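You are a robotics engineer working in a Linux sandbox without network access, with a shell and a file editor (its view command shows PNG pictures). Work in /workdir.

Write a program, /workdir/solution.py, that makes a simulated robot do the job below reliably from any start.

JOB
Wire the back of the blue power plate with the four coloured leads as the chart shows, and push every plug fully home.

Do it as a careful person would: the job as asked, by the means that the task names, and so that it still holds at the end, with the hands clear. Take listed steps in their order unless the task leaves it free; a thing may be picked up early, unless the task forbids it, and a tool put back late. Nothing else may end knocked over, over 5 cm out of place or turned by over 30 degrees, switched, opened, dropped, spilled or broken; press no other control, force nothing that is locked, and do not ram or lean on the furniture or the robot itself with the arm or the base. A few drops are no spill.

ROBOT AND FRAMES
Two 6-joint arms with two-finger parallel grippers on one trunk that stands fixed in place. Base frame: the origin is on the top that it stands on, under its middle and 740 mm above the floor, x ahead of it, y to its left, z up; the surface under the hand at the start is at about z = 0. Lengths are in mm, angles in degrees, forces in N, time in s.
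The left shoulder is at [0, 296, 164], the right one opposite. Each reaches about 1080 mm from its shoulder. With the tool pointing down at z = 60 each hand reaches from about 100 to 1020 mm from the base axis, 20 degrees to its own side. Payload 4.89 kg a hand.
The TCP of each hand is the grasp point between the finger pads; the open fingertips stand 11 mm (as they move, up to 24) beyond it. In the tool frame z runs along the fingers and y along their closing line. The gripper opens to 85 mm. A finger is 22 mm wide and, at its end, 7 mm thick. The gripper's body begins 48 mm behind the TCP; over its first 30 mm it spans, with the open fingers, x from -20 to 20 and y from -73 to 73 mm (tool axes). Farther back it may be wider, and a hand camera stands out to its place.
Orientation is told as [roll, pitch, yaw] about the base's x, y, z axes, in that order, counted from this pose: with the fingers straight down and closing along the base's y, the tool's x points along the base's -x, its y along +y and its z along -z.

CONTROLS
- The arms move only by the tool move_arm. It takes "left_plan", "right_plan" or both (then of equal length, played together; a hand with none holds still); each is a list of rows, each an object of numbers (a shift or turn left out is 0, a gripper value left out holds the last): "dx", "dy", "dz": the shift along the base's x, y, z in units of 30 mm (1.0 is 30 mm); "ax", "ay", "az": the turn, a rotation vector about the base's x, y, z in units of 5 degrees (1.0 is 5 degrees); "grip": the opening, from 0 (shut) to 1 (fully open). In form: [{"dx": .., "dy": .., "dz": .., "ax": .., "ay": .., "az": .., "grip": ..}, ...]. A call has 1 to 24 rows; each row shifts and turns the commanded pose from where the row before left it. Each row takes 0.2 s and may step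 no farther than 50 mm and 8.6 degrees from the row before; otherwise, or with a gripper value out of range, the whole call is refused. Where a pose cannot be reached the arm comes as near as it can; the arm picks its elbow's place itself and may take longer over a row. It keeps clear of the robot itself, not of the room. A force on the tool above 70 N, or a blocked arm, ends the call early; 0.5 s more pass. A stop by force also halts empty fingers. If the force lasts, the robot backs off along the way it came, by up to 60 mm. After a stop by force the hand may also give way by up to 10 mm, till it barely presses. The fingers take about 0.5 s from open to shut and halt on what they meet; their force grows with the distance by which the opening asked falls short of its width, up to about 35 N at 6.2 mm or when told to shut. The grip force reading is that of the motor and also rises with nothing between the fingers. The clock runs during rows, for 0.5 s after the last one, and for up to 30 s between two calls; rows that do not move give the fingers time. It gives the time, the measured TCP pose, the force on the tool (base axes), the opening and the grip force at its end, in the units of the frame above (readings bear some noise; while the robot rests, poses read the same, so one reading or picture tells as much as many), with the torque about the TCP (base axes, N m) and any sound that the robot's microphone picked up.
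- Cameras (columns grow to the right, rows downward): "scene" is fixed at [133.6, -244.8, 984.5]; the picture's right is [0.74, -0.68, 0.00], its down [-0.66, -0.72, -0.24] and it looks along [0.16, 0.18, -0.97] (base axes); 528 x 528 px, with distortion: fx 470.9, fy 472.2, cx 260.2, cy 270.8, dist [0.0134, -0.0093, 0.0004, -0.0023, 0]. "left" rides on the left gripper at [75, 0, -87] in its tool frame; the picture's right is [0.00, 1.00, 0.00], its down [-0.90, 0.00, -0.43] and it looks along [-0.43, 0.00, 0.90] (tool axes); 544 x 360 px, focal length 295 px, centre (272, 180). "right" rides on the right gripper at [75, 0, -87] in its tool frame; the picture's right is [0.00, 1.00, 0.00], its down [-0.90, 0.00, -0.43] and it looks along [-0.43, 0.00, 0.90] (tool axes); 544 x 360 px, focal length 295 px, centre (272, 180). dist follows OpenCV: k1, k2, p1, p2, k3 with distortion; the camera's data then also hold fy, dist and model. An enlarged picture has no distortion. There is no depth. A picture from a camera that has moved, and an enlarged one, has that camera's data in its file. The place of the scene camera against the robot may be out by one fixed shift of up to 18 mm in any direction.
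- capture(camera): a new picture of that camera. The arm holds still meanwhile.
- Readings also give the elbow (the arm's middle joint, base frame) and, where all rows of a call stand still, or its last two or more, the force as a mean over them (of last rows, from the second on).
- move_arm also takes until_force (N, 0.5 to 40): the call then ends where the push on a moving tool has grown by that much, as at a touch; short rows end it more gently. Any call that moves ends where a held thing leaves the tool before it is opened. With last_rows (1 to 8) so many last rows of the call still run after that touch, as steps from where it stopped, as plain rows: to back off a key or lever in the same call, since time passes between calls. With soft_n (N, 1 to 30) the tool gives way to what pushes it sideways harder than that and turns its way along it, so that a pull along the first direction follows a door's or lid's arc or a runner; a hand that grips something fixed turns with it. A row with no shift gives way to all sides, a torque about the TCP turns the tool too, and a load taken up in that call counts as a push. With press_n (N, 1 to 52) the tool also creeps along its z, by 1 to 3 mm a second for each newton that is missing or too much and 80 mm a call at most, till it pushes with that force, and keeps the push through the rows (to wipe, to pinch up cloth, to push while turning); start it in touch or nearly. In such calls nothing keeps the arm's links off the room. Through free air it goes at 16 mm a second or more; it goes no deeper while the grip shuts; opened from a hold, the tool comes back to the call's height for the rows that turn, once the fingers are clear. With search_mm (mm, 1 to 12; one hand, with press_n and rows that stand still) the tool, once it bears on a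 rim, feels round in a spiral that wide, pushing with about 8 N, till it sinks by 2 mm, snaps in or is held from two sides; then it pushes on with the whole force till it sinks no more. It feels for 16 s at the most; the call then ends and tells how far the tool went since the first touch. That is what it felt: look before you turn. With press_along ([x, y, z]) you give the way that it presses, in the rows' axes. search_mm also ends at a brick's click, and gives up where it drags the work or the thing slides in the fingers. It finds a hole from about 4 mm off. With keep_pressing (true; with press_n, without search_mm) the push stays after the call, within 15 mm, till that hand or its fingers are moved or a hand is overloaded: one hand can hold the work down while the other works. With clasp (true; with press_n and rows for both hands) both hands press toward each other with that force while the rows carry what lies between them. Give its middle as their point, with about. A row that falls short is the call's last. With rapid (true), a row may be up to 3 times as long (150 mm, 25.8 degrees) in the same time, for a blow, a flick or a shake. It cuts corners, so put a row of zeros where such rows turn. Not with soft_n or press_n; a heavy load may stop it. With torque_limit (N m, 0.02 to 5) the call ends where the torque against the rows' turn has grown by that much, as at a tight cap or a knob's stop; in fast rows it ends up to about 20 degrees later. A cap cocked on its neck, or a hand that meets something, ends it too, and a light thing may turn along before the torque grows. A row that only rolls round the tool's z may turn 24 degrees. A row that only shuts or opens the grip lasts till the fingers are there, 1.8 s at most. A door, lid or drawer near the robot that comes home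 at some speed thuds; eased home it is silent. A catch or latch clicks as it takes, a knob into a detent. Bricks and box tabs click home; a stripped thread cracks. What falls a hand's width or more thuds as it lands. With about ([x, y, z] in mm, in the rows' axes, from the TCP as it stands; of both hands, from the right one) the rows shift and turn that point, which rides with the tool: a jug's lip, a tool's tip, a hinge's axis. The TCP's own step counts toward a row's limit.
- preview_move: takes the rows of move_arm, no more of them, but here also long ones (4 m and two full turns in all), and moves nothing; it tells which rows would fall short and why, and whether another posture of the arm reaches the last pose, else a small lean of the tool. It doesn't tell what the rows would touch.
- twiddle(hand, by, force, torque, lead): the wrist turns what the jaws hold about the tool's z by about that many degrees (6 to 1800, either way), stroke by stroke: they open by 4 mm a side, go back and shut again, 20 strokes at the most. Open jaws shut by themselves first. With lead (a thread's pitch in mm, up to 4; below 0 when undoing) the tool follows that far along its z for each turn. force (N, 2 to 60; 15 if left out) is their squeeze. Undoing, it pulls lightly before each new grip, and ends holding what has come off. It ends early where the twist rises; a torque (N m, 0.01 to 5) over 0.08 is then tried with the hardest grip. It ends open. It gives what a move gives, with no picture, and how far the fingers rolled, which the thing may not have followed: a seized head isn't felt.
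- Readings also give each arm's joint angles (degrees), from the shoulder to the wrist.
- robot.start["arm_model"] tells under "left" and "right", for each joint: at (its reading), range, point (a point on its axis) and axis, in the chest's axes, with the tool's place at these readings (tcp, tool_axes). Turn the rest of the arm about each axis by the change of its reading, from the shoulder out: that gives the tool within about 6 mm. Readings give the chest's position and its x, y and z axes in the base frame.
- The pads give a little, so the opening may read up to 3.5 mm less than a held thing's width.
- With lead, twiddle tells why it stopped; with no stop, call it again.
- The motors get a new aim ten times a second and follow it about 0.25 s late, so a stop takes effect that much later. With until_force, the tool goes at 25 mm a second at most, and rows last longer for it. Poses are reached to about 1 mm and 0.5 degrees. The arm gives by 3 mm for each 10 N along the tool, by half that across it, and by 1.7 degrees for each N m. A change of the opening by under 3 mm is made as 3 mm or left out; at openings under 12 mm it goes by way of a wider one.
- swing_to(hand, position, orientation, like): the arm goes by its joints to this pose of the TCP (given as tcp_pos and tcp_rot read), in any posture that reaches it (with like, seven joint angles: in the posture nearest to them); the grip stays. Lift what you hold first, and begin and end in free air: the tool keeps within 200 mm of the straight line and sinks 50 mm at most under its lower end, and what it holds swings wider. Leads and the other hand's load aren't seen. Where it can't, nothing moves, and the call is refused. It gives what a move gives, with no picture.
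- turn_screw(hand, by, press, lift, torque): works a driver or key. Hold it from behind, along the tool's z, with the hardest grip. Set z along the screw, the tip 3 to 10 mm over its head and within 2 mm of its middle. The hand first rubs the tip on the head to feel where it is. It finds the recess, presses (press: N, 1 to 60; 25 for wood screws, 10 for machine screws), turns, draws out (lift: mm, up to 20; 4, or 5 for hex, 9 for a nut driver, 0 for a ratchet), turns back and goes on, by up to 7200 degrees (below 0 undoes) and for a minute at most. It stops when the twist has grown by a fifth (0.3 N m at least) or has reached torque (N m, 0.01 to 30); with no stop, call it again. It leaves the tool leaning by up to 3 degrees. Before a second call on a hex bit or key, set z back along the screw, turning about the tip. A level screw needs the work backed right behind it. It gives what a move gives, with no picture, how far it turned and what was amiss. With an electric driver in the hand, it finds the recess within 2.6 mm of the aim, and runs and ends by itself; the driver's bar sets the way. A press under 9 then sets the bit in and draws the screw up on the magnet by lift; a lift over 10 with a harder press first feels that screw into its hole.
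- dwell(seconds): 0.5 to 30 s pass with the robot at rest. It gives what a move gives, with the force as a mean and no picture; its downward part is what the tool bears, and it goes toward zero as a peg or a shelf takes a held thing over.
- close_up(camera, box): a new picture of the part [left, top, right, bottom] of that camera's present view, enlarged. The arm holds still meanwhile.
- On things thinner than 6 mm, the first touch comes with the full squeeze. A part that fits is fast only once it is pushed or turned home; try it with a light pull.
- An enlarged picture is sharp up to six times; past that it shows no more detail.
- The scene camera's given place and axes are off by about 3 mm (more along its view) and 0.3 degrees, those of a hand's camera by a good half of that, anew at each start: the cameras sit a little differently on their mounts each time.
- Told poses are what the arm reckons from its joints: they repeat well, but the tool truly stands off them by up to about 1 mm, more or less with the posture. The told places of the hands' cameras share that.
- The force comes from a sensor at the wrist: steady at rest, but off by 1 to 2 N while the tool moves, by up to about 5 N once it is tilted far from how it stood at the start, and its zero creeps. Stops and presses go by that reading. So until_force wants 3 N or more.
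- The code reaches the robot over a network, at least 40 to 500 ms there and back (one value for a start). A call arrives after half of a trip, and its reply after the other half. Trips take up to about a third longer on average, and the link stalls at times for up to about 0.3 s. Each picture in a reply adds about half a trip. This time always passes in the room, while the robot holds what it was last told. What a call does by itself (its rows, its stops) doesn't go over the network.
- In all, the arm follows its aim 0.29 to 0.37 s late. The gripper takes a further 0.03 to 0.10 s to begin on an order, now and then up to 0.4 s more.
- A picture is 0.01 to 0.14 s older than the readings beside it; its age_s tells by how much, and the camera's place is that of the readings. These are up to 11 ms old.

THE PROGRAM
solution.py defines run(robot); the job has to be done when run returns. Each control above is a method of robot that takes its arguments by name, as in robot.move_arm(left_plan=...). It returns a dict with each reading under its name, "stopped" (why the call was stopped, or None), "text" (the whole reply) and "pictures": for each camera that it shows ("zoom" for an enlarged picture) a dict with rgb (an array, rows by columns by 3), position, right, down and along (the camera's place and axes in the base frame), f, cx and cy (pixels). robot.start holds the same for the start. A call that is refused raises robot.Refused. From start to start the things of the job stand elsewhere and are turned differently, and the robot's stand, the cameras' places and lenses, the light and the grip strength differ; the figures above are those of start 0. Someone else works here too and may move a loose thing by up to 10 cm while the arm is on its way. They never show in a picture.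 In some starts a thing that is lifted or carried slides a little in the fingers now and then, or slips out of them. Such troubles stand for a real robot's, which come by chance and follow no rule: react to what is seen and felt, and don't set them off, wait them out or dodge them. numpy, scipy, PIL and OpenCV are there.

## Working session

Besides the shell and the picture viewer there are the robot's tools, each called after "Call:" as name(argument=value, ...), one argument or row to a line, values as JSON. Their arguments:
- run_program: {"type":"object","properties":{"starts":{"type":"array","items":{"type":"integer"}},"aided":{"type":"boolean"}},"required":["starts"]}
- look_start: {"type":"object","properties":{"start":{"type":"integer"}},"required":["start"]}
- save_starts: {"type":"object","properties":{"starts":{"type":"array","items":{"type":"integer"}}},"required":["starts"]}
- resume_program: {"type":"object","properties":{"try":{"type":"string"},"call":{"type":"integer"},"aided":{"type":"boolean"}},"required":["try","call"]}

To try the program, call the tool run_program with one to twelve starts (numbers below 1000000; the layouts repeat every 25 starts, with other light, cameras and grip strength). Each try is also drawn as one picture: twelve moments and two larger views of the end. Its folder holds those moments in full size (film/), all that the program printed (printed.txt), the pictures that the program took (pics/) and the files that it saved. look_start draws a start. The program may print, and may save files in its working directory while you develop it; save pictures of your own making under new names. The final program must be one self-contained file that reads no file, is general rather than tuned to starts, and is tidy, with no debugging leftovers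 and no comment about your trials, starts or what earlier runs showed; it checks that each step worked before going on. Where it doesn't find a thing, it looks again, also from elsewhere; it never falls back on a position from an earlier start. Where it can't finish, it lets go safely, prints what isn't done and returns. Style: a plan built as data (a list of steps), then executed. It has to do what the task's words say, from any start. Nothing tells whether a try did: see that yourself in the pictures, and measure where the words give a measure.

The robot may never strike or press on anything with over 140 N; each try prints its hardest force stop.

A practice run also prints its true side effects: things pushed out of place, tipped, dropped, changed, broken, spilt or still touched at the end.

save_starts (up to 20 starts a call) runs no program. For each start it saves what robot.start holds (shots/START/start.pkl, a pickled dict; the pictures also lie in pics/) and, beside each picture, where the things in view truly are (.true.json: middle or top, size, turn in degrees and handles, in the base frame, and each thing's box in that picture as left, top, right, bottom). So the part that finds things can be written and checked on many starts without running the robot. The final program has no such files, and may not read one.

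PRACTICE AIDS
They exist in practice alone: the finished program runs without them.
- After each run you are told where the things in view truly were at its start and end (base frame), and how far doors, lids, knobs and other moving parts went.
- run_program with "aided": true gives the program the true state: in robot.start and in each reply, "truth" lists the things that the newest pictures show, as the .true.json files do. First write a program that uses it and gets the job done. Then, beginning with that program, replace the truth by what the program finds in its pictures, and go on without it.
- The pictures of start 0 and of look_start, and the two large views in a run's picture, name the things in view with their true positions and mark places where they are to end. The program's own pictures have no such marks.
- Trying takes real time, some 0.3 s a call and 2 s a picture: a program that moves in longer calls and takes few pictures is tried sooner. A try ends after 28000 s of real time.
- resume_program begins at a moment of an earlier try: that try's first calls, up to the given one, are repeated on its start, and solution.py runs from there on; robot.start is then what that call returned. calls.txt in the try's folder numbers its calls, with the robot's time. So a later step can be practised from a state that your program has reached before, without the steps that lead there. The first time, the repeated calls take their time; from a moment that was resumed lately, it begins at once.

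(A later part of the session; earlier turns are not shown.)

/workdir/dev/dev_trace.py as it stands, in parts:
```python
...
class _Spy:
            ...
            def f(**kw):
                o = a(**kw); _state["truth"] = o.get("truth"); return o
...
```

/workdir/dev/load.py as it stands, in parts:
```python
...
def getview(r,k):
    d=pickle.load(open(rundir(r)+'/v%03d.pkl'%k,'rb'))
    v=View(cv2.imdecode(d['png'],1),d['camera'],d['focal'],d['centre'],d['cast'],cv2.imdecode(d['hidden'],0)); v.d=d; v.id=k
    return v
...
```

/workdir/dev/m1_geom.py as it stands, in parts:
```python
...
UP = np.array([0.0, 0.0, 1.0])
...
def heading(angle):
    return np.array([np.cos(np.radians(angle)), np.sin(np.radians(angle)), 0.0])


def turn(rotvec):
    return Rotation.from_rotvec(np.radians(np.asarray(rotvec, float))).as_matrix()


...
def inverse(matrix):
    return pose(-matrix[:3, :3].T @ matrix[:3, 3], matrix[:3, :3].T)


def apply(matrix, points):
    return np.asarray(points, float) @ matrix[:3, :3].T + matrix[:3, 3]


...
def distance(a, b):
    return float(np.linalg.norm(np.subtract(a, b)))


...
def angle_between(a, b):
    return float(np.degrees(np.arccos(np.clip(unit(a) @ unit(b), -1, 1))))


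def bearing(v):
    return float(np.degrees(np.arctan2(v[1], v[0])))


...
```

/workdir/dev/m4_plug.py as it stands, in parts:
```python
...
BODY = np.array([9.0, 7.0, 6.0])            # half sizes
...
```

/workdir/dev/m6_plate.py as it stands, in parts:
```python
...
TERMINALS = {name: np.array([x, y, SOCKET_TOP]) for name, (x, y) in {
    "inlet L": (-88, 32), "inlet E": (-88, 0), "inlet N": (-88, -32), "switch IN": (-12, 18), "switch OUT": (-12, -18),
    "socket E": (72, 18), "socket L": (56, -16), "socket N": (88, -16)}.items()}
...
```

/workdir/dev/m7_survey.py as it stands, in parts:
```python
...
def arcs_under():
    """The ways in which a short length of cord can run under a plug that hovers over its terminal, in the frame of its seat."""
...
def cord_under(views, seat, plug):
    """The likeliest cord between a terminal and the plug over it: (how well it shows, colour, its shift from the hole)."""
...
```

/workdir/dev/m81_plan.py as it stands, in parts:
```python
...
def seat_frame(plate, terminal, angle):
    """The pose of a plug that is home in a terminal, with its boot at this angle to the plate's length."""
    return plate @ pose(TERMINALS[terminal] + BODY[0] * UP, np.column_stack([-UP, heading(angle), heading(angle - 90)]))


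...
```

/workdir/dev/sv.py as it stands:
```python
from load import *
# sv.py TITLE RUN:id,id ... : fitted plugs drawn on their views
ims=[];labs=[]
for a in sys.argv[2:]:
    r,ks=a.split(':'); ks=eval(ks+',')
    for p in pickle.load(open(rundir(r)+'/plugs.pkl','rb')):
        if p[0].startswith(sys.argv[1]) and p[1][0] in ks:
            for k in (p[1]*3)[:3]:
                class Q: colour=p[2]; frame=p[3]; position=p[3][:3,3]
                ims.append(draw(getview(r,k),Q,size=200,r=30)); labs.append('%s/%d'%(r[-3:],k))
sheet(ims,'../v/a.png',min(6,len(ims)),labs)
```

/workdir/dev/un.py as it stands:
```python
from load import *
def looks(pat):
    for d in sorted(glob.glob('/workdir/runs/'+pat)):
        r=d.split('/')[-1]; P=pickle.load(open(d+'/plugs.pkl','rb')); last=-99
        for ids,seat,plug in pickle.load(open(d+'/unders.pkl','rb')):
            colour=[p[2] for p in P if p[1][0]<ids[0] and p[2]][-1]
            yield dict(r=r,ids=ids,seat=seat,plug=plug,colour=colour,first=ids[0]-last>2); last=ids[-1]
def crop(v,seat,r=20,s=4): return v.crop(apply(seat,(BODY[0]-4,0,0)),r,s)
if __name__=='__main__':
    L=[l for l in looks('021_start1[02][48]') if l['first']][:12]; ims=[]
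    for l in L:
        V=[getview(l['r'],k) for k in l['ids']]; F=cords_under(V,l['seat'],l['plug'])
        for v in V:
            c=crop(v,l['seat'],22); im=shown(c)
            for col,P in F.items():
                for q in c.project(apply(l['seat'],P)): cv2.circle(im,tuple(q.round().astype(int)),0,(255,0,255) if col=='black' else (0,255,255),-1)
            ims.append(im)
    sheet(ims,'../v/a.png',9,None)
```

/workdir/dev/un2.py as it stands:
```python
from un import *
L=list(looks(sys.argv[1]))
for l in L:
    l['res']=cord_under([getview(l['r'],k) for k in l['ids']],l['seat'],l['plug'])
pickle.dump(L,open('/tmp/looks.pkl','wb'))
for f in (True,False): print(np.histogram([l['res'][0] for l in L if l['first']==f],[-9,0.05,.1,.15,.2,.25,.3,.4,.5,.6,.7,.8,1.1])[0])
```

View /workdir/v/b.png

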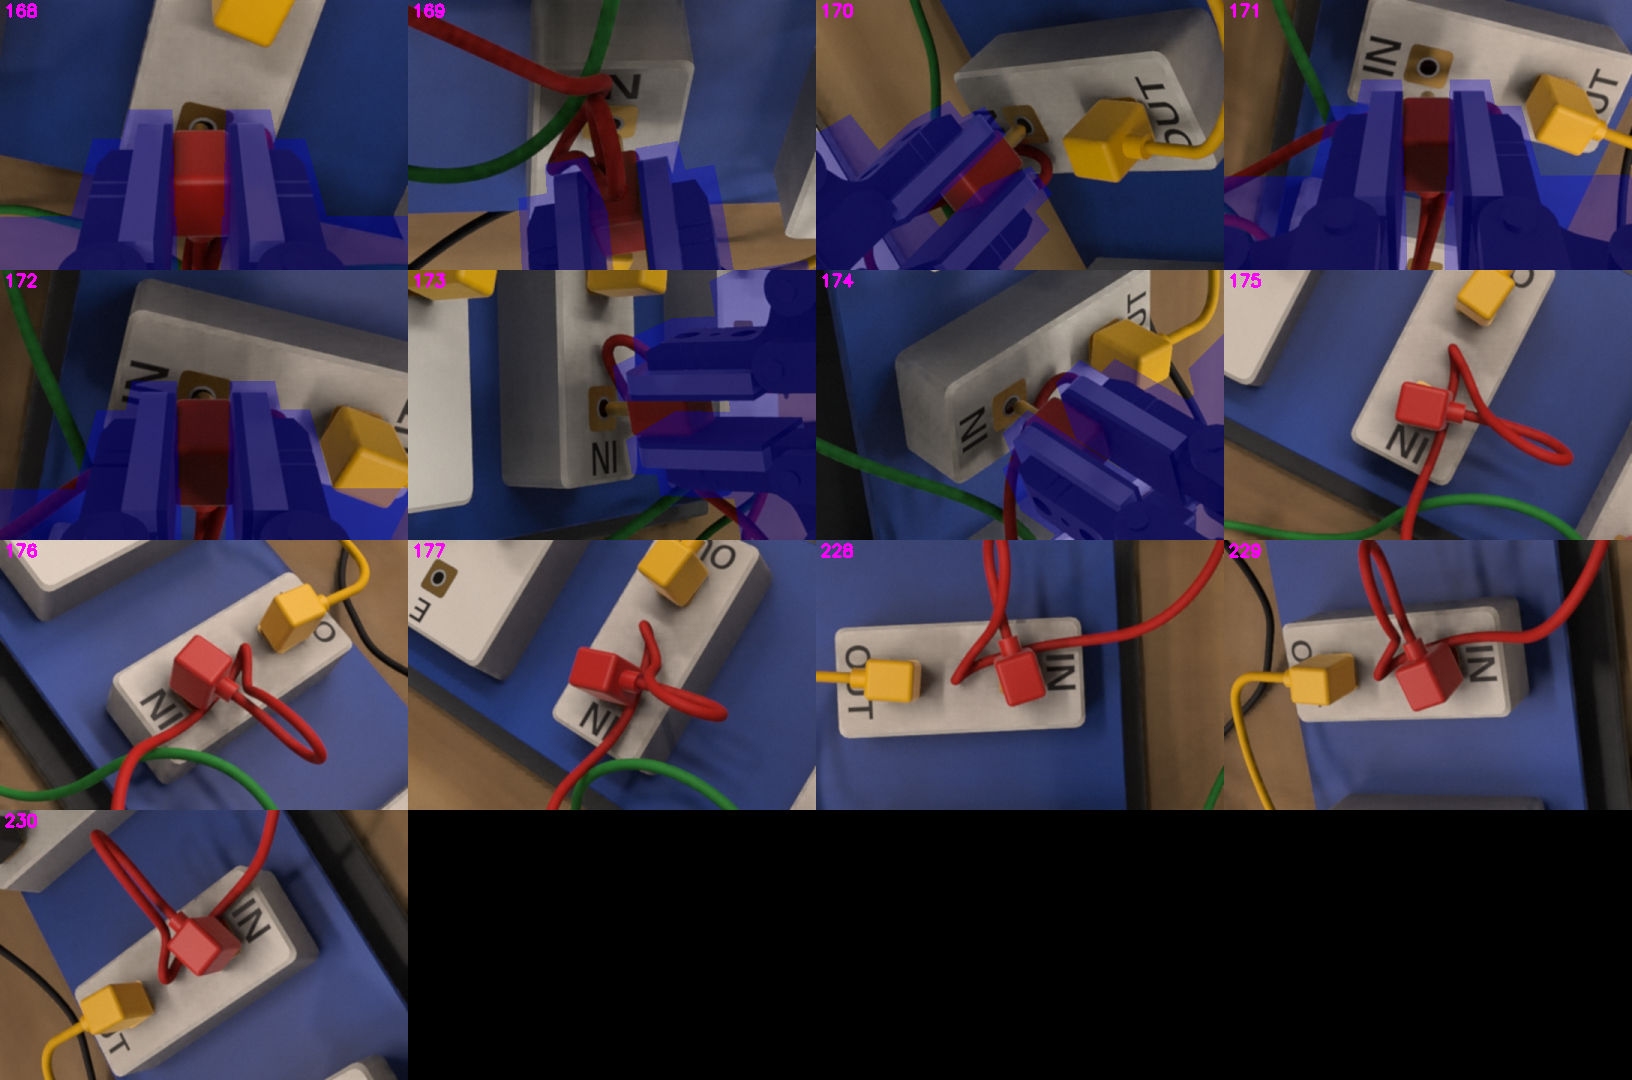

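View /workdir/v/a.png

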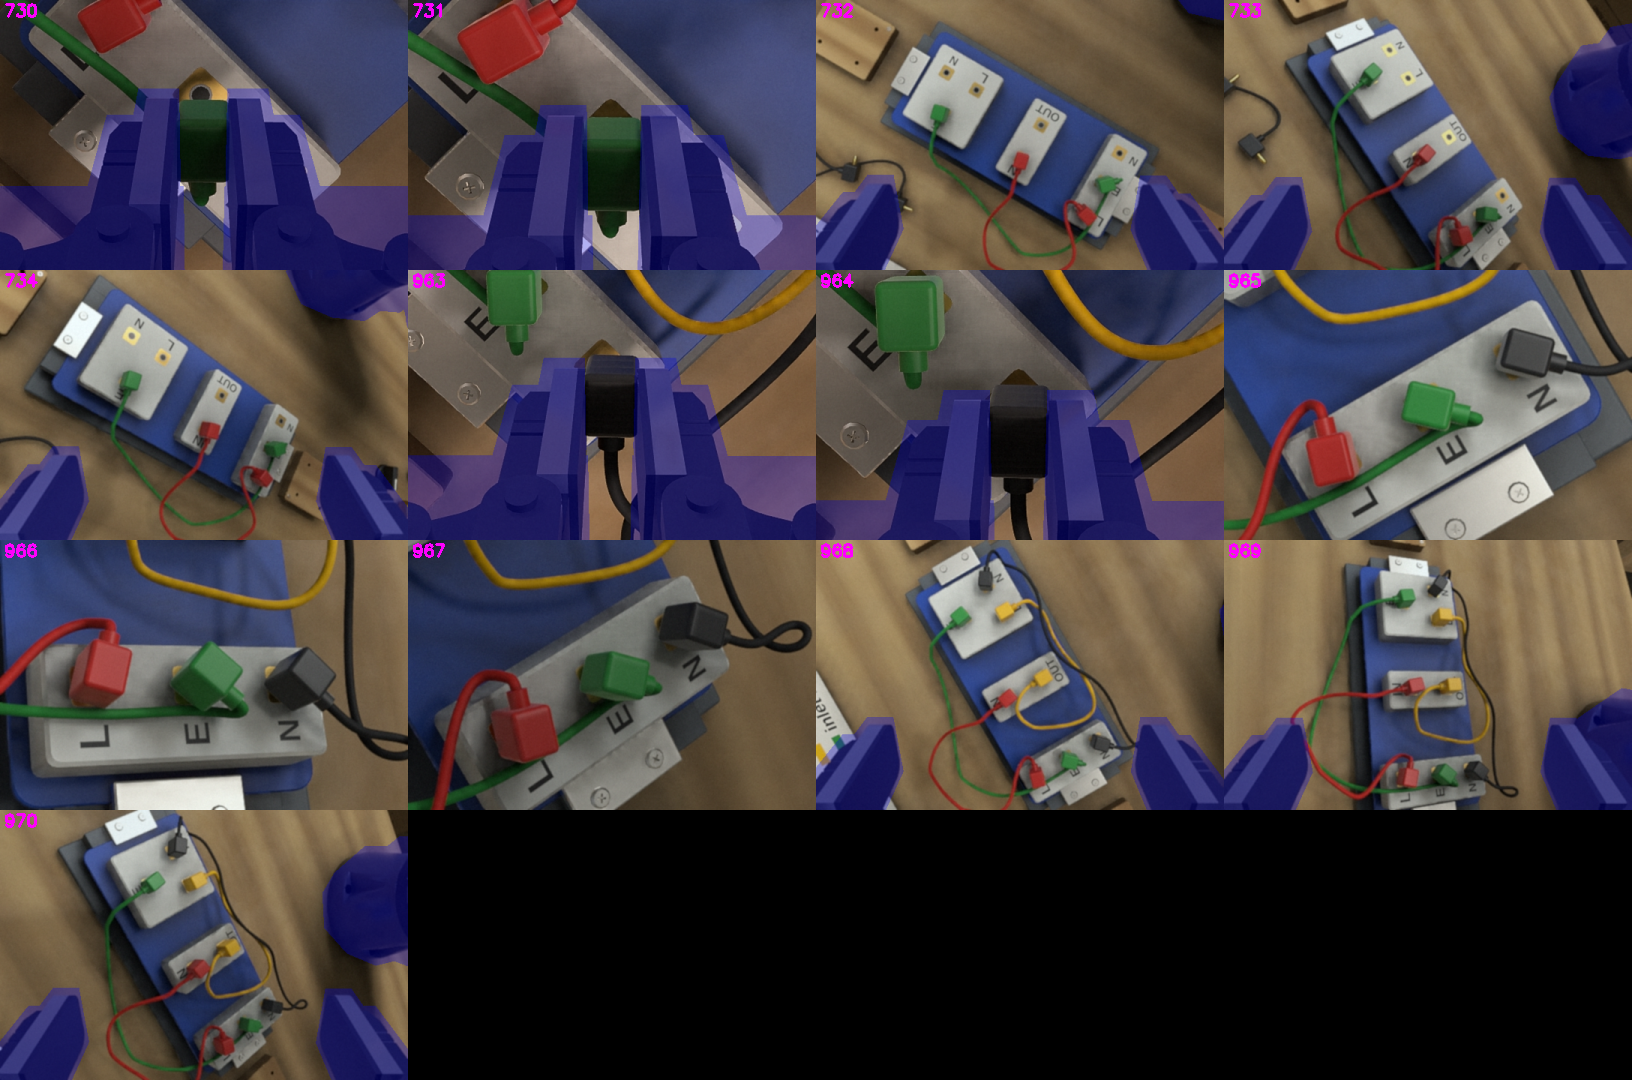

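```bash
cd /workdir/dev; cat > pr.py <<'E'
import glob,re,sys,numpy as np
for d in sorted(glob.glob('/workdir/runs/'+sys.argv[1])):
    out=[];h=''
    for l in open(d+'/log.txt'):
        m=re.search(r' mv (\w) ',l)
        if m: h=m[1]
        m=re.search(r'pressed (\w+) (\w+) (\S+) (\S+)',l)
        if m: out.append('%s%s%s %.1f%+.1f'%(h.upper() if h=='l' else '',m[1][:2],m[2][0],float(m[4]),float(m[3])-float(m[4])))
    print(d[-3:],' '.join(out))
E
python3 pr.py '022*'; grep -B4 -A1 "pressed inlet E" ../runs/022_start142/log.txt | cut -c1-260; grep -B3 -A2 "passed its limit" ../runs/022_start1{47,26}/log.txt -h | cut -c1-300
```

```text
115 swO -0.2+0.5 soL -0.2+0.5 swO -0.3+0.4 soL -0.0+0.3 LinN -0.3+0.5 soN -0.1+0.5 inN -0.3+0.4 soN -0.2+0.5 inL -0.3+1.1 LswI -0.4+0.5 LinL -0.6+0.4 LswI -0.6+0.4 LsoE -0.7+1.1 LinE -0.4+0.5 LinE -0.6+0.3 LsoE -0.6+0.5 LswO -0.7+0.4 LsoL -0.6+0.3 LinN -0.7+0.3 LsoN -0.9+0.4 LinL -0.6+0.4 LswI -0.5+0.4
120 swO -0.2+0.9 soL -0.4+2.6 swO -0.3+0.5 soL -0.2+0.4 inN -0.4+0.4 LsoN -0.4+1.2 LinN -0.3+0.6 LsoN -0.5+0.3 inL -0.4+0.5 LswI -0.0+4.1 LinL -0.3+0.5 LswI -0.2+0.4 soE -0.3+0.9 inE -0.1+0.6 inE -0.3+0.6 soE -0.4+0.3 swO -0.4+0.4 soL -0.2+0.3 inN -0.4+0.4 soN -0.2+0.4 inL -0.5+0.4 swI -0.5+0.5
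123 swO 0.3+0.9 LsoL 0.1+0.9 LswO 0.8+1.7 LsoL 0.2+0.3 inN 0.1+0.5 LsoN 0.2+0.7 LinN -0.1+0.4 LsoN 0.1+0.3 inL 0.3+0.4 swI 0.2+0.3 inL 0.4+0.3 swI 0.5+0.3 soE 0.4+0.3 inE 0.2+0.5 inE 0.3+0.4 soE 0.3+0.3 swO 0.5+1.8 soL 0.4+0.4 inN 0.4+0.3 soN 0.7+0.3 inL 0.2+0.4 swI 0.2+0.5
124 LswO -0.3+0.4 soL -0.7+0.3 swO -0.6+0.4 soL -0.7+0.4 LinN -0.3+0.3 soN -0.6+0.7 inN -0.8+0.4 soN -0.8+0.5 LinL -0.2+0.5 swI -0.5+0.5 inL -0.7+0.3 swI -0.6+0.4 soE -0.8+0.5 LinE -0.3+0.4 LinE -0.2+0.4 LsoE -0.3+0.4 LswO -0.4+0.3 LsoL -0.3+0.4 LinN -0.2+0.3 LsoN -0.4+0.5 LinL -0.3+0.3 LswI -0.4+0.4
125 swO -0.3+0.5 LsoL 0.0+0.7 LswO -0.0+0.6 LsoL 0.1+0.4 inN -0.3+0.6 soN -0.4+0.7 inN -0.5+0.4 soN -0.6+0.5 inL -0.2+0.8 swI -0.4+1.9 inL -0.6+0.4 swI -0.4+0.3 soE -0.6+4.2 inE -0.3+0.9 inE -0.3+0.4 soE -0.7+0.4 swO -0.3+0.5 soL -0.6+0.5 inN -0.3+0.4 soN -0.7+0.4 inL -0.5+0.4 swI -0.3+0.4
126 LswO -0.3+1.4 LsoL -0.3+0.7 LswO -0.5+0.4 LsoL -0.4+0.4 inN -0.1+0.4 soN -0.1+0.4 inN 0.1+0.3 soN -0.0+0.4 LswI -0.4+1.0 LinL -0.4+0.4 LinL -0.4+0.4 LswI -0.4+0.3 LsoE -0.5+0.3 inE 0.2+4.7 inE 0.1+0.3 soE 0.1+0.3 swO -0.0+0.3 soL -0.1+0.4 inN 0.0+0.3 soN 0.1+0.3 inL 0.2+0.5 swI -0.0+0.3
128 swO -0.4+0.5 LsoL -0.5+0.6 LswO -0.6+0.3 LsoL -0.4+0.5 LinN -0.6+0.5 soN -0.3+0.5 inN -0.3+0.4 soN -0.3+0.4 LinL -0.5+0.5 LswI -0.3+0.5 LinL -0.7+0.4 LswI -0.5+0.5 LinE -0.6+0.5 LsoE -0.5+0.4 LinE -0.7+0.4 LsoE -0.7+0.4 LswO -0.8+1.8 LsoL -0.7+0.4 LinN -0.8+0.4 LsoN -0.7+0.4 LinL -0.5+0.4 LswI -0.6+0.4
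131 LswO -0.6+0.5 LsoL -0.4+0.9 LswO -0.5+0.3 LsoL -0.4+0.4 LinN -0.4+0.5 soN -1.1+0.5 inN -0.9+0.4 soN -1.0+0.4 inL -0.8+0.9 LswI 0.0+2.0 LinL -0.4+0.4 LswI -0.2+1.9 soE -0.9+0.5 LinE -0.3+1.8 LinE -0.5+0.4 LsoE -0.5+0.4 LswO -0.4+0.3 LsoL -0.4+0.3 LinN -0.5+0.4 LsoN -0.5+0.3 LinL -0.3+0.4 LswI 0.4+1.2
135 soL 0.1+2.6 swO -0.1+0.5 swO -0.0+0.4 soL -0.1+0.5 soN -0.1+0.6 LinN -0.2+0.6 LinN -0.3+0.4 soN -0.3+2.6 swI -0.1+4.7 inL 0.1+0.4 inL 0.1+0.3 swI -0.1+0.4 soE -0.1+0.4 inE -0.1+0.4 inE 0.1+0.4 soE 0.0+0.4 swO -0.1+0.5 soL -0.1+0.7 inN 0.1+0.3 soN 0.0+2.2 inL -0.1+0.4 swI -0.2+0.5
141 LswO -0.1+0.9 soL 0.0+0.5 swO 0.1+0.4 soL -0.2+0.6 LswI -0.2+0.4 inL 0.0+1.6 inL 0.1+0.3 swI 0.0+0.4 soE -0.1+0.4 LinE -0.1+6.0 LinE 0.0+1.4 LsoE -0.4+0.5 LswO -0.2+0.3 LsoL -0.4+0.5 LinL 0.0+2.1 LswI -0.3+0.3 LinE -0.1+2.1 LsoE -0.3+0.3 LswO -0.1+0.3 LsoL -0.4+0.5 LinL -0.1+1.5 LswI -0.4+0.4 LinE -0.1+1.5 LsoE -0.4+0.3
142 swI 0.3+1.3 inL -0.1+0.4 inL -0.1+0.4 swI -0.0+0.4 soE -0.2+0.4 inE 0.1+0.4 inE 0.1+0.4 soE 0.1+0.4 soL 0.0+0.5 swO -0.1+0.6 swO -0.1+0.4 soL 0.0+0.4 soN -0.0+0.5 LinN 0.2+0.4 LinN 0.4+0.4 soN -0.2+0.4 inL -0.2+0.4 swI 0.2+0.4 inE 0.1+1.0 soE -0.2+0.5 swO 0.1+0.4 soL -0.3+0.3
147 LsoL -0.1+0.4 swO -0.1+0.3 swO -0.3+0.4 soL -0.2+0.4 inN 0.0+0.5 LsoN -0.1+0.4 LinN -0.4+0.4 LsoN -0.2+0.4 LinL -0.3+0.4 LinL -0.3+0.3 LsoE -0.2+0.5 inE 0.1+2.1 inE -0.1+0.4 soE -0.3+0.4 swO -0.5+0.4 soL 1.8+0.7 inN 0.0+0.4 soN -0.2+0.5 LswI -0.4+4.4 LinL -0.5+0.4 LswI -0.5+0.4 LinE -0.4+0.5 LsoE -0.3+0.4 LswO -0.4+0.3 LsoL -0.3+2.7 LinN -0.5+0.4 LsoN -0.2+0.4
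2884.2 c2340 w3585    mv r 21  [339.1, -428.8, 121.2] [0.2, 0.0, 30.1] F [0.1, 0.4, 1.4] [0.05, -0.01, 0.0] o 0.0
2886.5 c2341 w3587    mv r 5 {'until_force': 5} [339.3, -429.0, 92.1] [0.2, 0.1, 30.1] F [0.6, -0.4, 1.7] [0.08, 0.04, -0.02] o 0.0 stopped in row 5 (right hand): the force on the tool changed by as much as was asked; the commanded pose now lies on the row's l
2888.2 c2342 w3589    mv r 5 {'press_n': 50, 'press_along': [0, 0, -1]} [339.5, -429.0, 91.7] [0.2, 0.2, 30.0] F [-12.9, 6.3, 49.9] [0.22, 0.33, -0.06] o 0.0
2889.5 c2343 w3590    mv r 3  [339.3, -428.9, 134.5] [0.2, 0.0, 30.1] F [-0.3, 0.2, 0.2] [0.09, -0.05, -0.01] o 0.0
2889.5 c2343 w3590 pressed inlet E 0.45 0.05
2889.5 c2343 w3590 STEP push home the plug of inlet E
2891.4 c2345 w3592    mv r 5  [339.6, -428.9, 121.6] [0.2, 0.1, 30.1] F [-0.1, 0.4, 1.1] [0.04, -0.01, 0.0] o 0.0
2893.6 c2346 w3593    mv r 5 {'until_force': 5} [339.4, -428.8, 92.1] [0.2, 0.1, 30.1] F [0.3, -0.3, 2.3] [0.12, 0.02, 0.0] o 0.0 stopped in row 5 (right hand): the force on the tool changed by as much as was asked; the commanded pose now lies on the row's lin
2895.3 c2347 w3595    mv r 5 {'press_n': 50, 'press_along': [0, 0, -1]} [339.5, -428.7, 91.7] [0.2, 0.2, 30.0] F [-12.8, 6.4, 50.9] [0.22, 0.35, -0.05] o 0.0
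2896.7 c2348 w3597    mv r 3  [339.0, -428.4, 134.5] [0.1, 0.0, 30.1] F [0.8, -0.1, 0.7] [0.13, 0.1, 0.0] o 0.0
2896.7 c2348 w3597 pressed inlet E 0.45 0.05
2896.7 c2348 w3597 STEP push home the plug of socket E
--
4449.1 c3275 w5989    mv r 6  [339.5, -428.9, 121.8] [0.0, -0.1, 30.0] F [0.0, -1.1, 1.2] [0.26, -0.03, -0.03] o 0.0
4451.3 c3276 w5991    mv r 5 {'until_force': 5} [340.0, -429.3, 92.7] [0.1, -0.1, 30.0] F [0.5, -0.9, 1.9] [0.24, 0.01, -0.03] o 0.0 stopped in row 5 (right hand): the force on the tool changed by as much as was asked; the commanded pose now lies on the row's 
4453.0 c3277 w5994    mv r 5 {'press_n': 50, 'press_along': [0, 0, -1]} [340.4, -428.7, 91.7] [0.0, 0.0, 30.1] F [-9.9, 4.5, 49.3] [0.42, 0.36, -0.03] o 0.0
4454.3 c3278 w5996    mv r 3  [339.5, -429.0, 135.3] [0.0, -0.1, 30.0] F [0.4, -0.8, -0.5] [0.23, 0.02, -0.03] o 0.0
4454.3 c3278 w5996 pressed inlet E 1.05 0.05
4456.6 c3280 w5998    mv r 6  [354.8, -403.0, 186.9] [0.2, 25.7, 60.1] F [-1.8, 0.2, 0.4] [0.07, -0.34, 0.1] o 85.1
1967.2 c1165 w2653 STEP push home the plug of socket L
1970.0 c1167 w2655    mv r 9  [280.9, -113.7, 121.6] [-0.2, 0.0, -60.0] F [-0.8, -0.3, 0.9] [0.05, -0.1, 0.01] o 0.0
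1972.3 c1168 w2659    mv r 5 {'until_force': 5} [280.4, -114.6, 94.1] [0.1, 0.2, -59.9] F [-0.2, 0.3, 3.1] [-0.02, -0.02, 0.0] o 0.0 stopped in row 5 (right hand): the force on the tool changed by as much as was asked; the commanded pose now lies on the row's line, as far along as the tool got
1974.4 c1169 w2666    mv r 5 {'press_n': 50, 'press_along': [0, 0, -1]} [283.4, -112.4, 93.4] [0.7, -0.6, -60.1] F [-0.4, -0.1, 3.2] [0.12, -0.08, 0.0] o 0.0 stopped in row 5 (right hand): the force on the tool passed its limit at 75 N (the readings are from after the stop); the commanded pose is no
1975.9 c1170 w2668    mv r 3  [282.9, -112.8, 151.4] [0.6, -0.4, -60.1] F [-0.7, -0.3, 0.4] [0.04, -0.07, -0.02] o 0.0
1975.9 c1170 w2668 pressed socket L 2.45 1.75
--
1982.5 c999 w2633    mv r 7  [333.5, 86.2, 173.6] [0.7, -1.4, 54.4] F [1.0, 0.4, -0.8] [-0.06, 0.14, -0.02] o 18.7
1984.8 c1001 w2634    mv r 4  [334.8, 89.3, 121.1] [0.1, -0.1, 30.1] F [1.5, 0.9, -0.2] [-0.14, 0.21, 0.01] o 0.0
1987.1 c1002 w2637    mv r 5 {'until_force': 5} [334.3, 90.3, 96.4] [0.2, -0.1, 30.2] F [1.0, 1.3, 0.8] [-0.04, 0.07, 0.01] o 0.0 stopped in row 4 (right hand): the force on the tool changed by as much as was asked; the commanded pose now lies on the row's line, as far along as the tool got
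1988.8 c1003 w2641    mv r 5 {'press_n': 50, 'press_along': [0, 0, -1]} [334.5, 90.2, 91.7] [0.1, 0.0, 30.2] F [1.5, 0.8, 0.8] [-0.09, 0.19, -0.01] o 0.0 heard: snap stopped in row 4 (right hand): the force on the tool passed its limit at 70 N (the readings are from after the stop); the commanded po
1990.3 c1004 w2643    mv r 3  [334.6, 90.4, 152.1] [0.2, -0.1, 30.2] F [1.1, 1.1, -0.9] [-0.13, 0.1, -0.04] o 0.0
1990.3 c1004 w2643 pressed inlet E 4.91 0.21
```

```bash
cd /workdir/dev; for r in ../runs/02[12]*; do grep -H "seated \[" $r/log.txt | sed 's/.*runs.//; s/.log.txt: *[0-9.]* / /; s/w[0-9]* seated//' | cut -c1-150; done; python3 sv.py seated $(for r in ../runs/022*; do k=$(grep -o "seated \[[0-9]*" $r/log.txt | cut -d[ -f2 | paste -sd,); [ -n "$k" ] && echo "$(basename $r):$k"; done)
```

```text
021_start103 c513  [166, 167, 168] black 0.72 [0.85 0.68 0.25 0.99] d [ 0.36 -0.77  0.08] [ 0.62  2.72 -0.6 ]
021_start103 c1039  [338, 339, 340] green 0.63 [0.82 0.35 0.25 0.97] d [ 0.73 -0.28  3.32] [-0.56  1.44  9.76]
021_start103 c1087  [341, 342, 343] green 0.58 [0.72 0.32 0.25 0.95] d [ 0.57 -1.48  0.92] [-4.83  7.33 -1.9 ]
021_start103 c1107  [347, 348, 349] yellow 0.77 [0.9  0.92 0.27 0.84] d [ 0.88 -1.2  -0.87] [ 0.38  0.35 21.04]
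021_start103 c1121  [350, 351, 352] black 0.64 [0.81 0.5  0.25 0.82] d [ 0.12 -0.94  0.01] [ 1.47  0.96 -1.52]
021_start110 c1032  [375, 376, 377] red 0.73 [0.91 0.62 0.25 0.97] d [ 1.07 -0.15 -0.28] [1.06 1.24 0.23]
021_start110 c1471  [520, 521, 522] green 0.8 [0.96 0.86 0.25 0.99] d [0.42 0.21 0.13] [ 2.1   0.77 -0.31]
021_start110 c1686  [585, 586, 587] green 0.84 [0.98 0.99 0.25 0.99] d [ 0.25 -0.   -0.05] [1.66 1.22 0.16]
021_start113 c1046  [345, 346, 347] green 0.77 [0.95 0.73 0.25 0.99] d [ 1.29 -0.33  0.1 ] [2.88 0.44 0.58]
021_start113 c1078  [351, 352, 353] red 0.67 [0.82 0.75 0.25 0.65] d [ 1.    0.15 -0.01] [0.55 1.38 0.09]
021_start116 c290  [94, 95, 96] yellow 0.78 [0.94 0.8  0.25 0.99] d [-0.09 -0.16  1.4 ] [-0.04 -1.91 -3.73]
021_start116 c1469  [490, 491, 492] black 0.66 [0.8  0.74 0.25 0.68] d [-0.94  0.45 -0.85] [-0.52  0.2  -3.24]
021_start117 c1080  [354, 355, 356] green 0.78 [0.93 0.79 0.26 0.99] d [-1.19  0.3   0.05] [ 3.87 -0.01  0.64]
021_start117 c1237  [398, 399, 400] green 0.77 [0.9  0.83 0.27 0.99] d [-0.81  0.19 -0.09] [-0.28 -2.65  1.98]
021_start119 c1022  [323, 324, 325] green 0.78 [0.98 0.69 0.25 0.98] d [ 0.99  0.16 -1.44] [-0.31  1.38  0.76]
021_start122 c346  [116, 117, 118] yellow 0.37 [0.45 0.44 0.28 0.16] d [-0.25  0.55  0.1 ] [ 3.13 -5.46 -8.9 ]
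021_start122 c392  [119, 120, 121] yellow 0.53 [0.65 0.26 0.25 0.89] d [ 0.11  1.62 -1.31] [ 2.66  1.5  12.86]
021_start122 c940  [298, 299, 300] red 0.77 [0.95 0.78 0.25 0.94] d [ 1.93  1.28 -0.15] [-1.26  0.12  0.22]
021_start122 c1372  [460, 461, 462] red 0.76 [0.92 0.77 0.25 0.93] d [ 1.83  1.17 -0.38] [-1.64  0.22  0.81]
021_start122 c1561  [539, 540, 541] red 0.76 [0.93 0.77 0.25 0.92] d [ 2.12  0.82 -0.94] [-0.69  0.26  3.93]
022_start123 c420  [102, 103, 104] yellow 0.71 [0.83 0.71 0.25 0.97] d [-0.47 -0.75 -0.65] [ 1.32 -0.52  1.74]
022_start123 c1095  [254, 255, 256] yellow 0.78 [0.89 0.89 0.26 0.99] d [-0.36 -1.1  -0.37] [ 1.65 -0.44  0.79]
022_start128 c910  [204, 205, 206] yellow 0.67 [0.83 0.69 0.25 0.69] d [-0.77  0.29 -0.02] [-0.56 -0.16 -7.45]
022_start131 c764  [175, 176, 177] red 0.74 [0.92 0.65 0.27 0.95] d [ 0.83 -0.24  0.59] [ 7.34  3.6  -0.11]
022_start131 c1017  [228, 229, 230] red 0.77 [0.91 0.84 0.27 0.9 ] d [ 0.83 -0.35  0.4 ] [ 7.68  3.3  -0.27]
022_start135 c677  [162, 163, 164] black 0.64 [0.74 0.54 0.25 0.99] d [-0.76  0.47  0.4 ] [-1.11 -2.74  0.1 ]
022_start135 c1164  [270, 271, 272] black 0.67 [0.8  0.55 0.25 0.99] d [-0.66  0.66  0.11] [-0.78 -1.21  2.89]
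022_start141 c1985  [520, 521, 522] green 0.76 [0.91 0.78 0.25 0.99] d [ 1.85  0.19 -0.28] [0.2  0.98 3.46]
022_start141 c3094  [827, 828, 829] red 0.57 [0.74 0.44 0.26 0.64] d [ 0.86  0.38 -0.44] [ 1.3  -1.55  1.27]
022_start141 c3113  [830, 831, 832] green 0.77 [0.91 0.79 0.25 0.99] d [ 2.29  0.01 -0.36] [-0.86  0.49  3.86]
022_start141 c4097  [1095, 1096, 1097] red 0.58 [0.75 0.46 0.27 0.67] d [ 0.95  0.87 -0.21] [ 1.34 -2.8   0.17]
022_start141 c4116  [1098, 1099, 1100] green 0.76 [0.91 0.76 0.25 0.99] d [ 2.67  0.17 -0.26] [-1.03  0.64 -0.34]
022_start142 c3287  [965, 966, 967] green 0.79 [0.93 0.86 0.27 0.99] d [-0.73  0.33 -0.17] [4.36 2.54 0.3 ]
022_start147 c1179  [278, 279, 280] yellow 0.64 [0.84 0.52 0.25 0.7 ] d [-0.55  0.45 -0.49] [ 0.15 -3.97 -8.29]
022_start147 c1332  [306, 307, 308] yellow 0.68 [0.86 0.66 0.25 0.74] d [-0.59  0.37 -0.51] [ 0.64 -0.24 -0.75]
```

View /workdir/v/a.png

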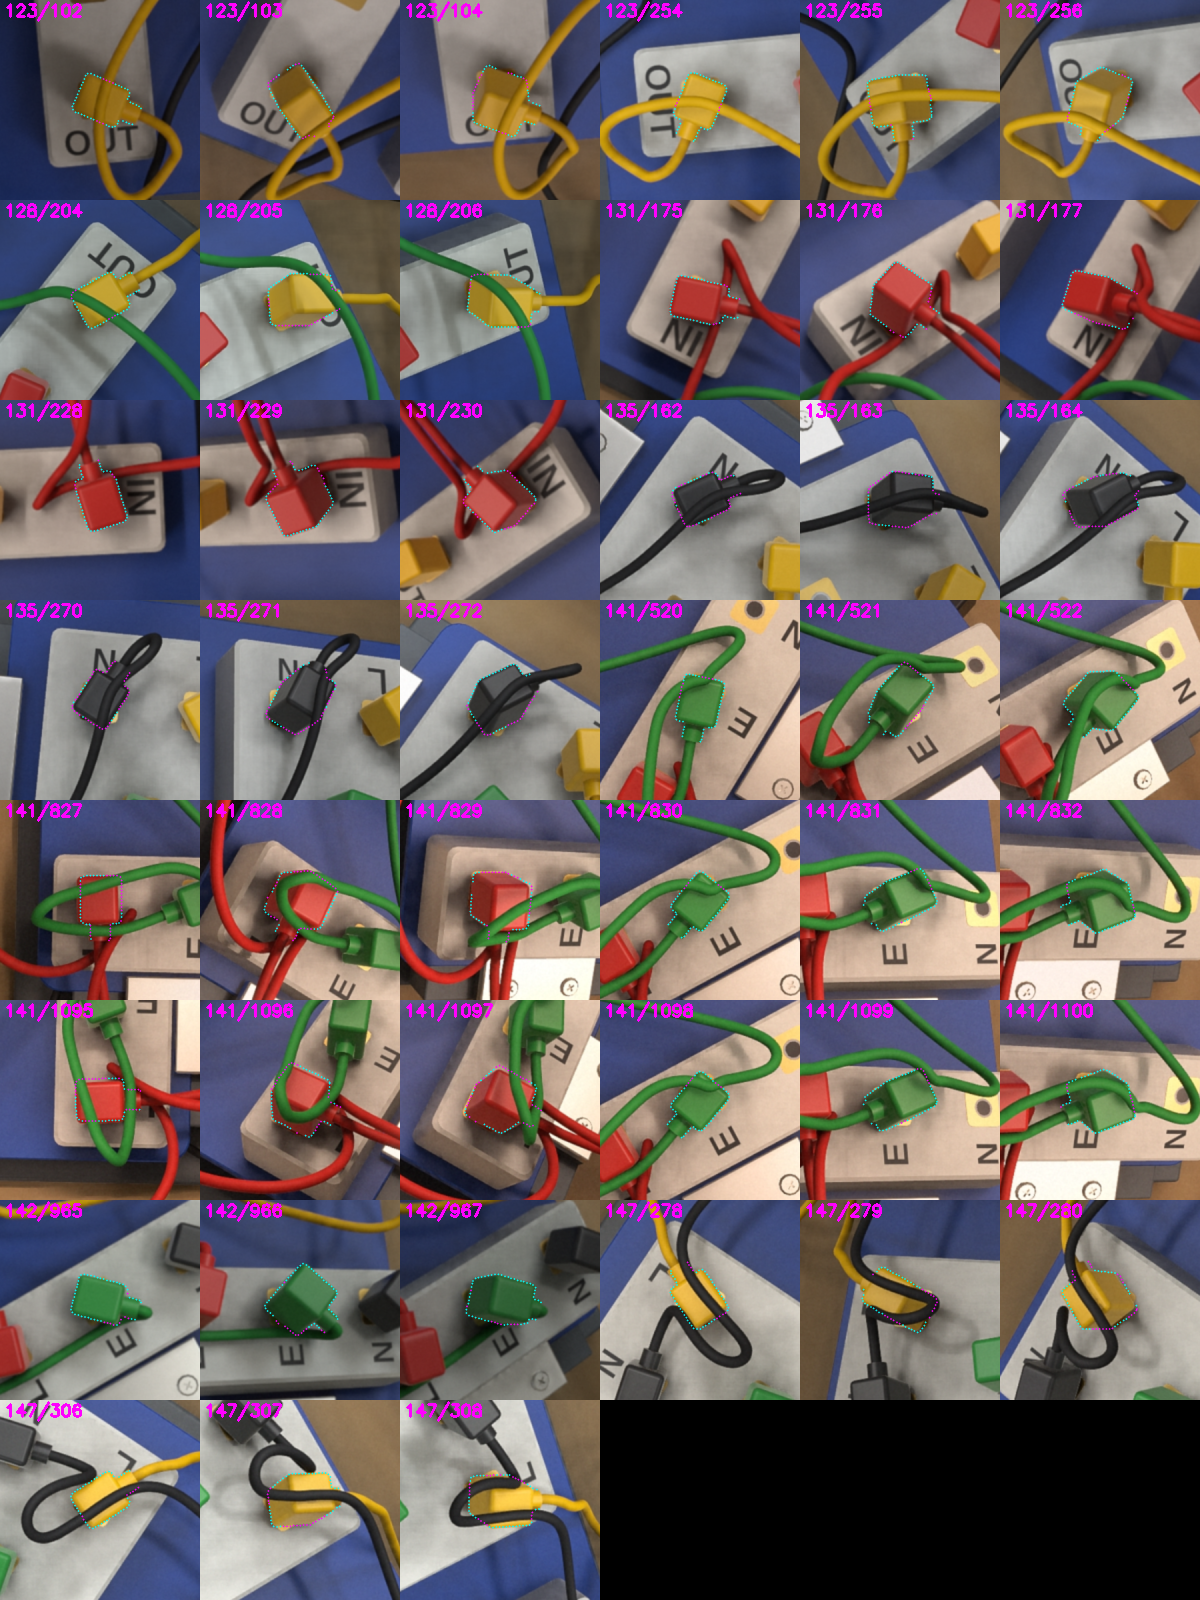

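```bash
cd /workdir/dev; cat > se1.py <<'E'
import load
from load import *
def mk(L,amax,hs):
    s, arcs = np.linspace(-L, L, L+1), []
    for aside, bend, height, slope in itertools.product(np.arange(0.1, amax, 1.5), np.linspace(-0.1, 0.1, 6), hs, range(-40, 41, 20)):
        run, rise = np.outer(heading(slope)[:2], s)
        arcs.append(np.column_stack([BODY[0] - np.maximum(2, height + rise), np.sin(bend * run) / bend, aside + (1 - np.cos(bend * run)) / bend]))
    return np.vstack([np.array(arcs) @ turn([angle, 0, 0]) for angle in range(0, 360, 15)])
A=[arcs_under(),mk(12,8,(2,)),mk(16,8,(2,))]
for d in sorted(glob.glob('/workdir/runs/'+sys.argv[1])):
    r=d.split('/')[-1]
    try: P=pickle.load(open(d+'/plugs.pkl','rb')); plate=pickle.load(open(d+'/bench.pkl','rb'))[0]
    except Exception: continue
    for t,ids,colour,frame,sh in P:
        if t!='seated': continue
        V=[getview(r,k) for k in ids]; name=min(TERMINALS,key=lambda n:distance(apply(plate,TERMINALS[n]),frame[:3,3]))
        seat=seat_frame(plate,name,bearing((inverse(plate)@frame)[:,1])); out=[]
        for a in A:
            load.arcs_under=lambda:a
            s,c,shift=cord_under(V,seat,frame); out.append('%s%.2f(%.0f,%.0f)'%(c[0],s,np.hypot(*shift[:2]),shift[2]))
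        print(r[:3],r[9:],ids[0],colour,name,'z%.1f tilt%.1f'%(frame[2,3]-seat[2,3],angle_between(frame[:3,0],-UP)),*out)
E
python3 se1.py '02[0-2]*'
```

```text
021 103 166 black socket N z0.1 tilt2.8 b0.46(8,2) b0.46(8,2) b0.46(8,2)
021 103 338 green socket E z3.3 tilt1.5 y0.37(8,6) y0.30(6,2) y0.27(3,5)
021 103 341 green socket E z0.9 tilt8.8 y0.38(6,4) y0.31(5,2) y0.35(4,3)
021 103 347 yellow socket L z-0.9 tilt0.5 b0.07(6,8) r0.00(5,2) r-0.12(3,2)
021 103 350 black socket N z0.0 tilt1.8 b0.46(8,2) b0.46(8,2) b0.45(8,2)
021 110 375 red inlet L z-0.3 tilt1.6 r0.00(5,2) r0.00(5,2) r-0.12(5,2)
021 110 520 green socket E z0.1 tilt2.3 y0.38(6,2) y0.38(6,2) y0.38(5,2)
021 110 585 green socket E z-0.1 tilt2.1 y0.23(3,2) y0.23(3,2) y0.41(5,2)
021 113 345 green socket E z0.1 tilt2.9 y0.26(5,6) y0.23(3,2) y0.31(5,2)
021 113 351 red inlet L z-0.0 tilt1.5 g0.16(0,8) g0.15(0,2) g0.24(3,2)
021 116 94 yellow switch OUT z1.4 tilt1.9 y0.42(3,2) y0.42(3,2) y0.41(8,2)
021 116 490 black inlet N z-0.8 tilt0.5 r0.23(6,8) b0.14(5,2) r0.05(6,5)
021 117 354 green socket E z0.0 tilt3.9 b0.15(3,2) b0.15(3,2) g0.12(4,5)
021 117 398 green socket E z-0.1 tilt2.7 g0.08(5,6) g0.08(0,2) g0.06(5,2)
021 119 323 green socket E z-1.4 tilt1.4 b0.32(6,2) b0.32(6,2) b0.23(5,2)
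021 122 116 yellow switch OUT z0.1 tilt6.3 r0.00(0,2) r0.00(0,2) r0.00(5,5)
021 122 119 yellow socket L z-1.3 tilt3.1 y0.23(5,8) y0.16(8,2) y0.24(7,5)
021 122 298 red switch IN z-0.2 tilt1.2 y0.31(3,2) y0.31(3,2) y0.41(5,2)
021 122 460 red switch IN z-0.4 tilt1.6 y0.23(3,2) y0.23(3,2) y0.29(5,2)
021 122 539 red switch IN z-0.9 tilt0.7 y0.77(8,4) y0.68(8,2) y0.63(8,2)
022 123 102 yellow switch OUT z-0.7 tilt1.5 r0.00(0,2) r0.00(0,2) r-0.23(4,5)
022 123 254 yellow switch OUT z-0.4 tilt1.8 b0.15(2,2) b0.15(2,2) r0.00(8,2)
022 128 204 yellow switch OUT z-0.0 tilt0.6 g0.01(3,8) r0.00(6,2) g-0.06(6,2)
022 131 175 red switch IN z0.6 tilt8.2 r0.46(8,4) r0.38(8,2) r0.48(8,2)
022 131 228 red switch IN z0.4 tilt8.4 r0.39(8,4) r0.38(8,2) r0.53(8,2)
022 135 162 black socket N z0.4 tilt3.0 b0.14(5,8) b0.02(5,2) b0.14(5,5)
022 135 270 black socket N z0.1 tilt1.5 b0.15(3,8) b0.03(3,2) b0.06(4,5)
022 141 520 green inlet E z-0.3 tilt0.9 g0.15(0,8) g0.08(2,2) g0.18(3,5)
022 141 827 red inlet L z-0.4 tilt2.0 b0.23(5,2) b0.23(5,2) b0.18(3,5)
022 141 830 green inlet E z-0.4 tilt1.1 g0.15(0,8) g0.08(0,2) r0.00(3,2)
022 141 1095 red inlet L z-0.2 tilt3.1 g0.20(5,8) g0.18(8,2) b0.17(3,2)
022 141 1098 green inlet E z-0.3 tilt1.3 g0.08(2,2) g0.08(2,2) r0.00(3,2)
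022 142 965 green inlet E z-0.2 tilt5.0 g0.44(8,2) g0.44(8,2) g0.41(8,2)
022 147 278 yellow socket L z-0.5 tilt4.0 b0.38(8,8) b0.08(2,2) r0.00(6,5)
022 147 306 yellow socket L z-0.5 tilt0.7 b0.31(8,8) b0.17(6,2) b0.14(3,2)
```

```bash
cd /workdir/dev; cat un3.py; grep -h " under \[" ../runs/022*/log.txt | sed 's/.*under \[\([0-9, ]*\)\] \([a-z]*\) \([-0-9.]*\).*/\3 \2 \1/' | awk '{n=NF-2; k=int($1*20)/20; c[k" "n]++} END{for(k in c) print k, c[k]}' | sort -n | paste -sd'|'; python3 un2.py '022*'; python3 un3.py '0.15<l["res"][0]<0.36'
```

```text
from un import *
L=sorted([l for l in pickle.load(open('/tmp/looks.pkl','rb')) if eval(sys.argv[1],dict(l=l,s=l['res'][0]))],key=lambda l:-l['res'][0]); ims=[];labs=[]
L=[L[k] for k in np.unique(np.linspace(0,len(L)-1,15).astype(int))]
for l in L:
    for j in range(3):
        c=crop(getview(l['r'],l['ids'][j%len(l['ids'])]),l['seat'],22); im=c.rgb.copy(); s,col,sh=l['res']
        cv2.circle(im,tuple(c.project(apply(l['seat'],(9,0,0))+sh).round().astype(int)),2,(255,0,255),-1); ims.append(im); labs.append(['%s/%d'%(l['r'][-3:],l['ids'][0]),'%.2f %s'%(s,col[0]),'r%.0f z%.0f'%(np.hypot(*sh[:2]),sh[2])][j])
sheet(ims,'../v/a.png',9,labs)
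-0.5 3 1|-0.45 3 1|-0.3 3 2|-0.2 3 2|-0.15 3 4|-0.1 3 2|-0.05 3 1|0 1 3|0 2 1|0 3 69|0.05 3 2|0.1 3 1|0.15 3 4|0.2 3 2|0.35 3 1|0.45 3 1|0.5 3 4
[83  3  1  3  0  0  0  1  3  0  0  0]
[3 0 0 0 2 0 1 0 1 0 0 0]
```

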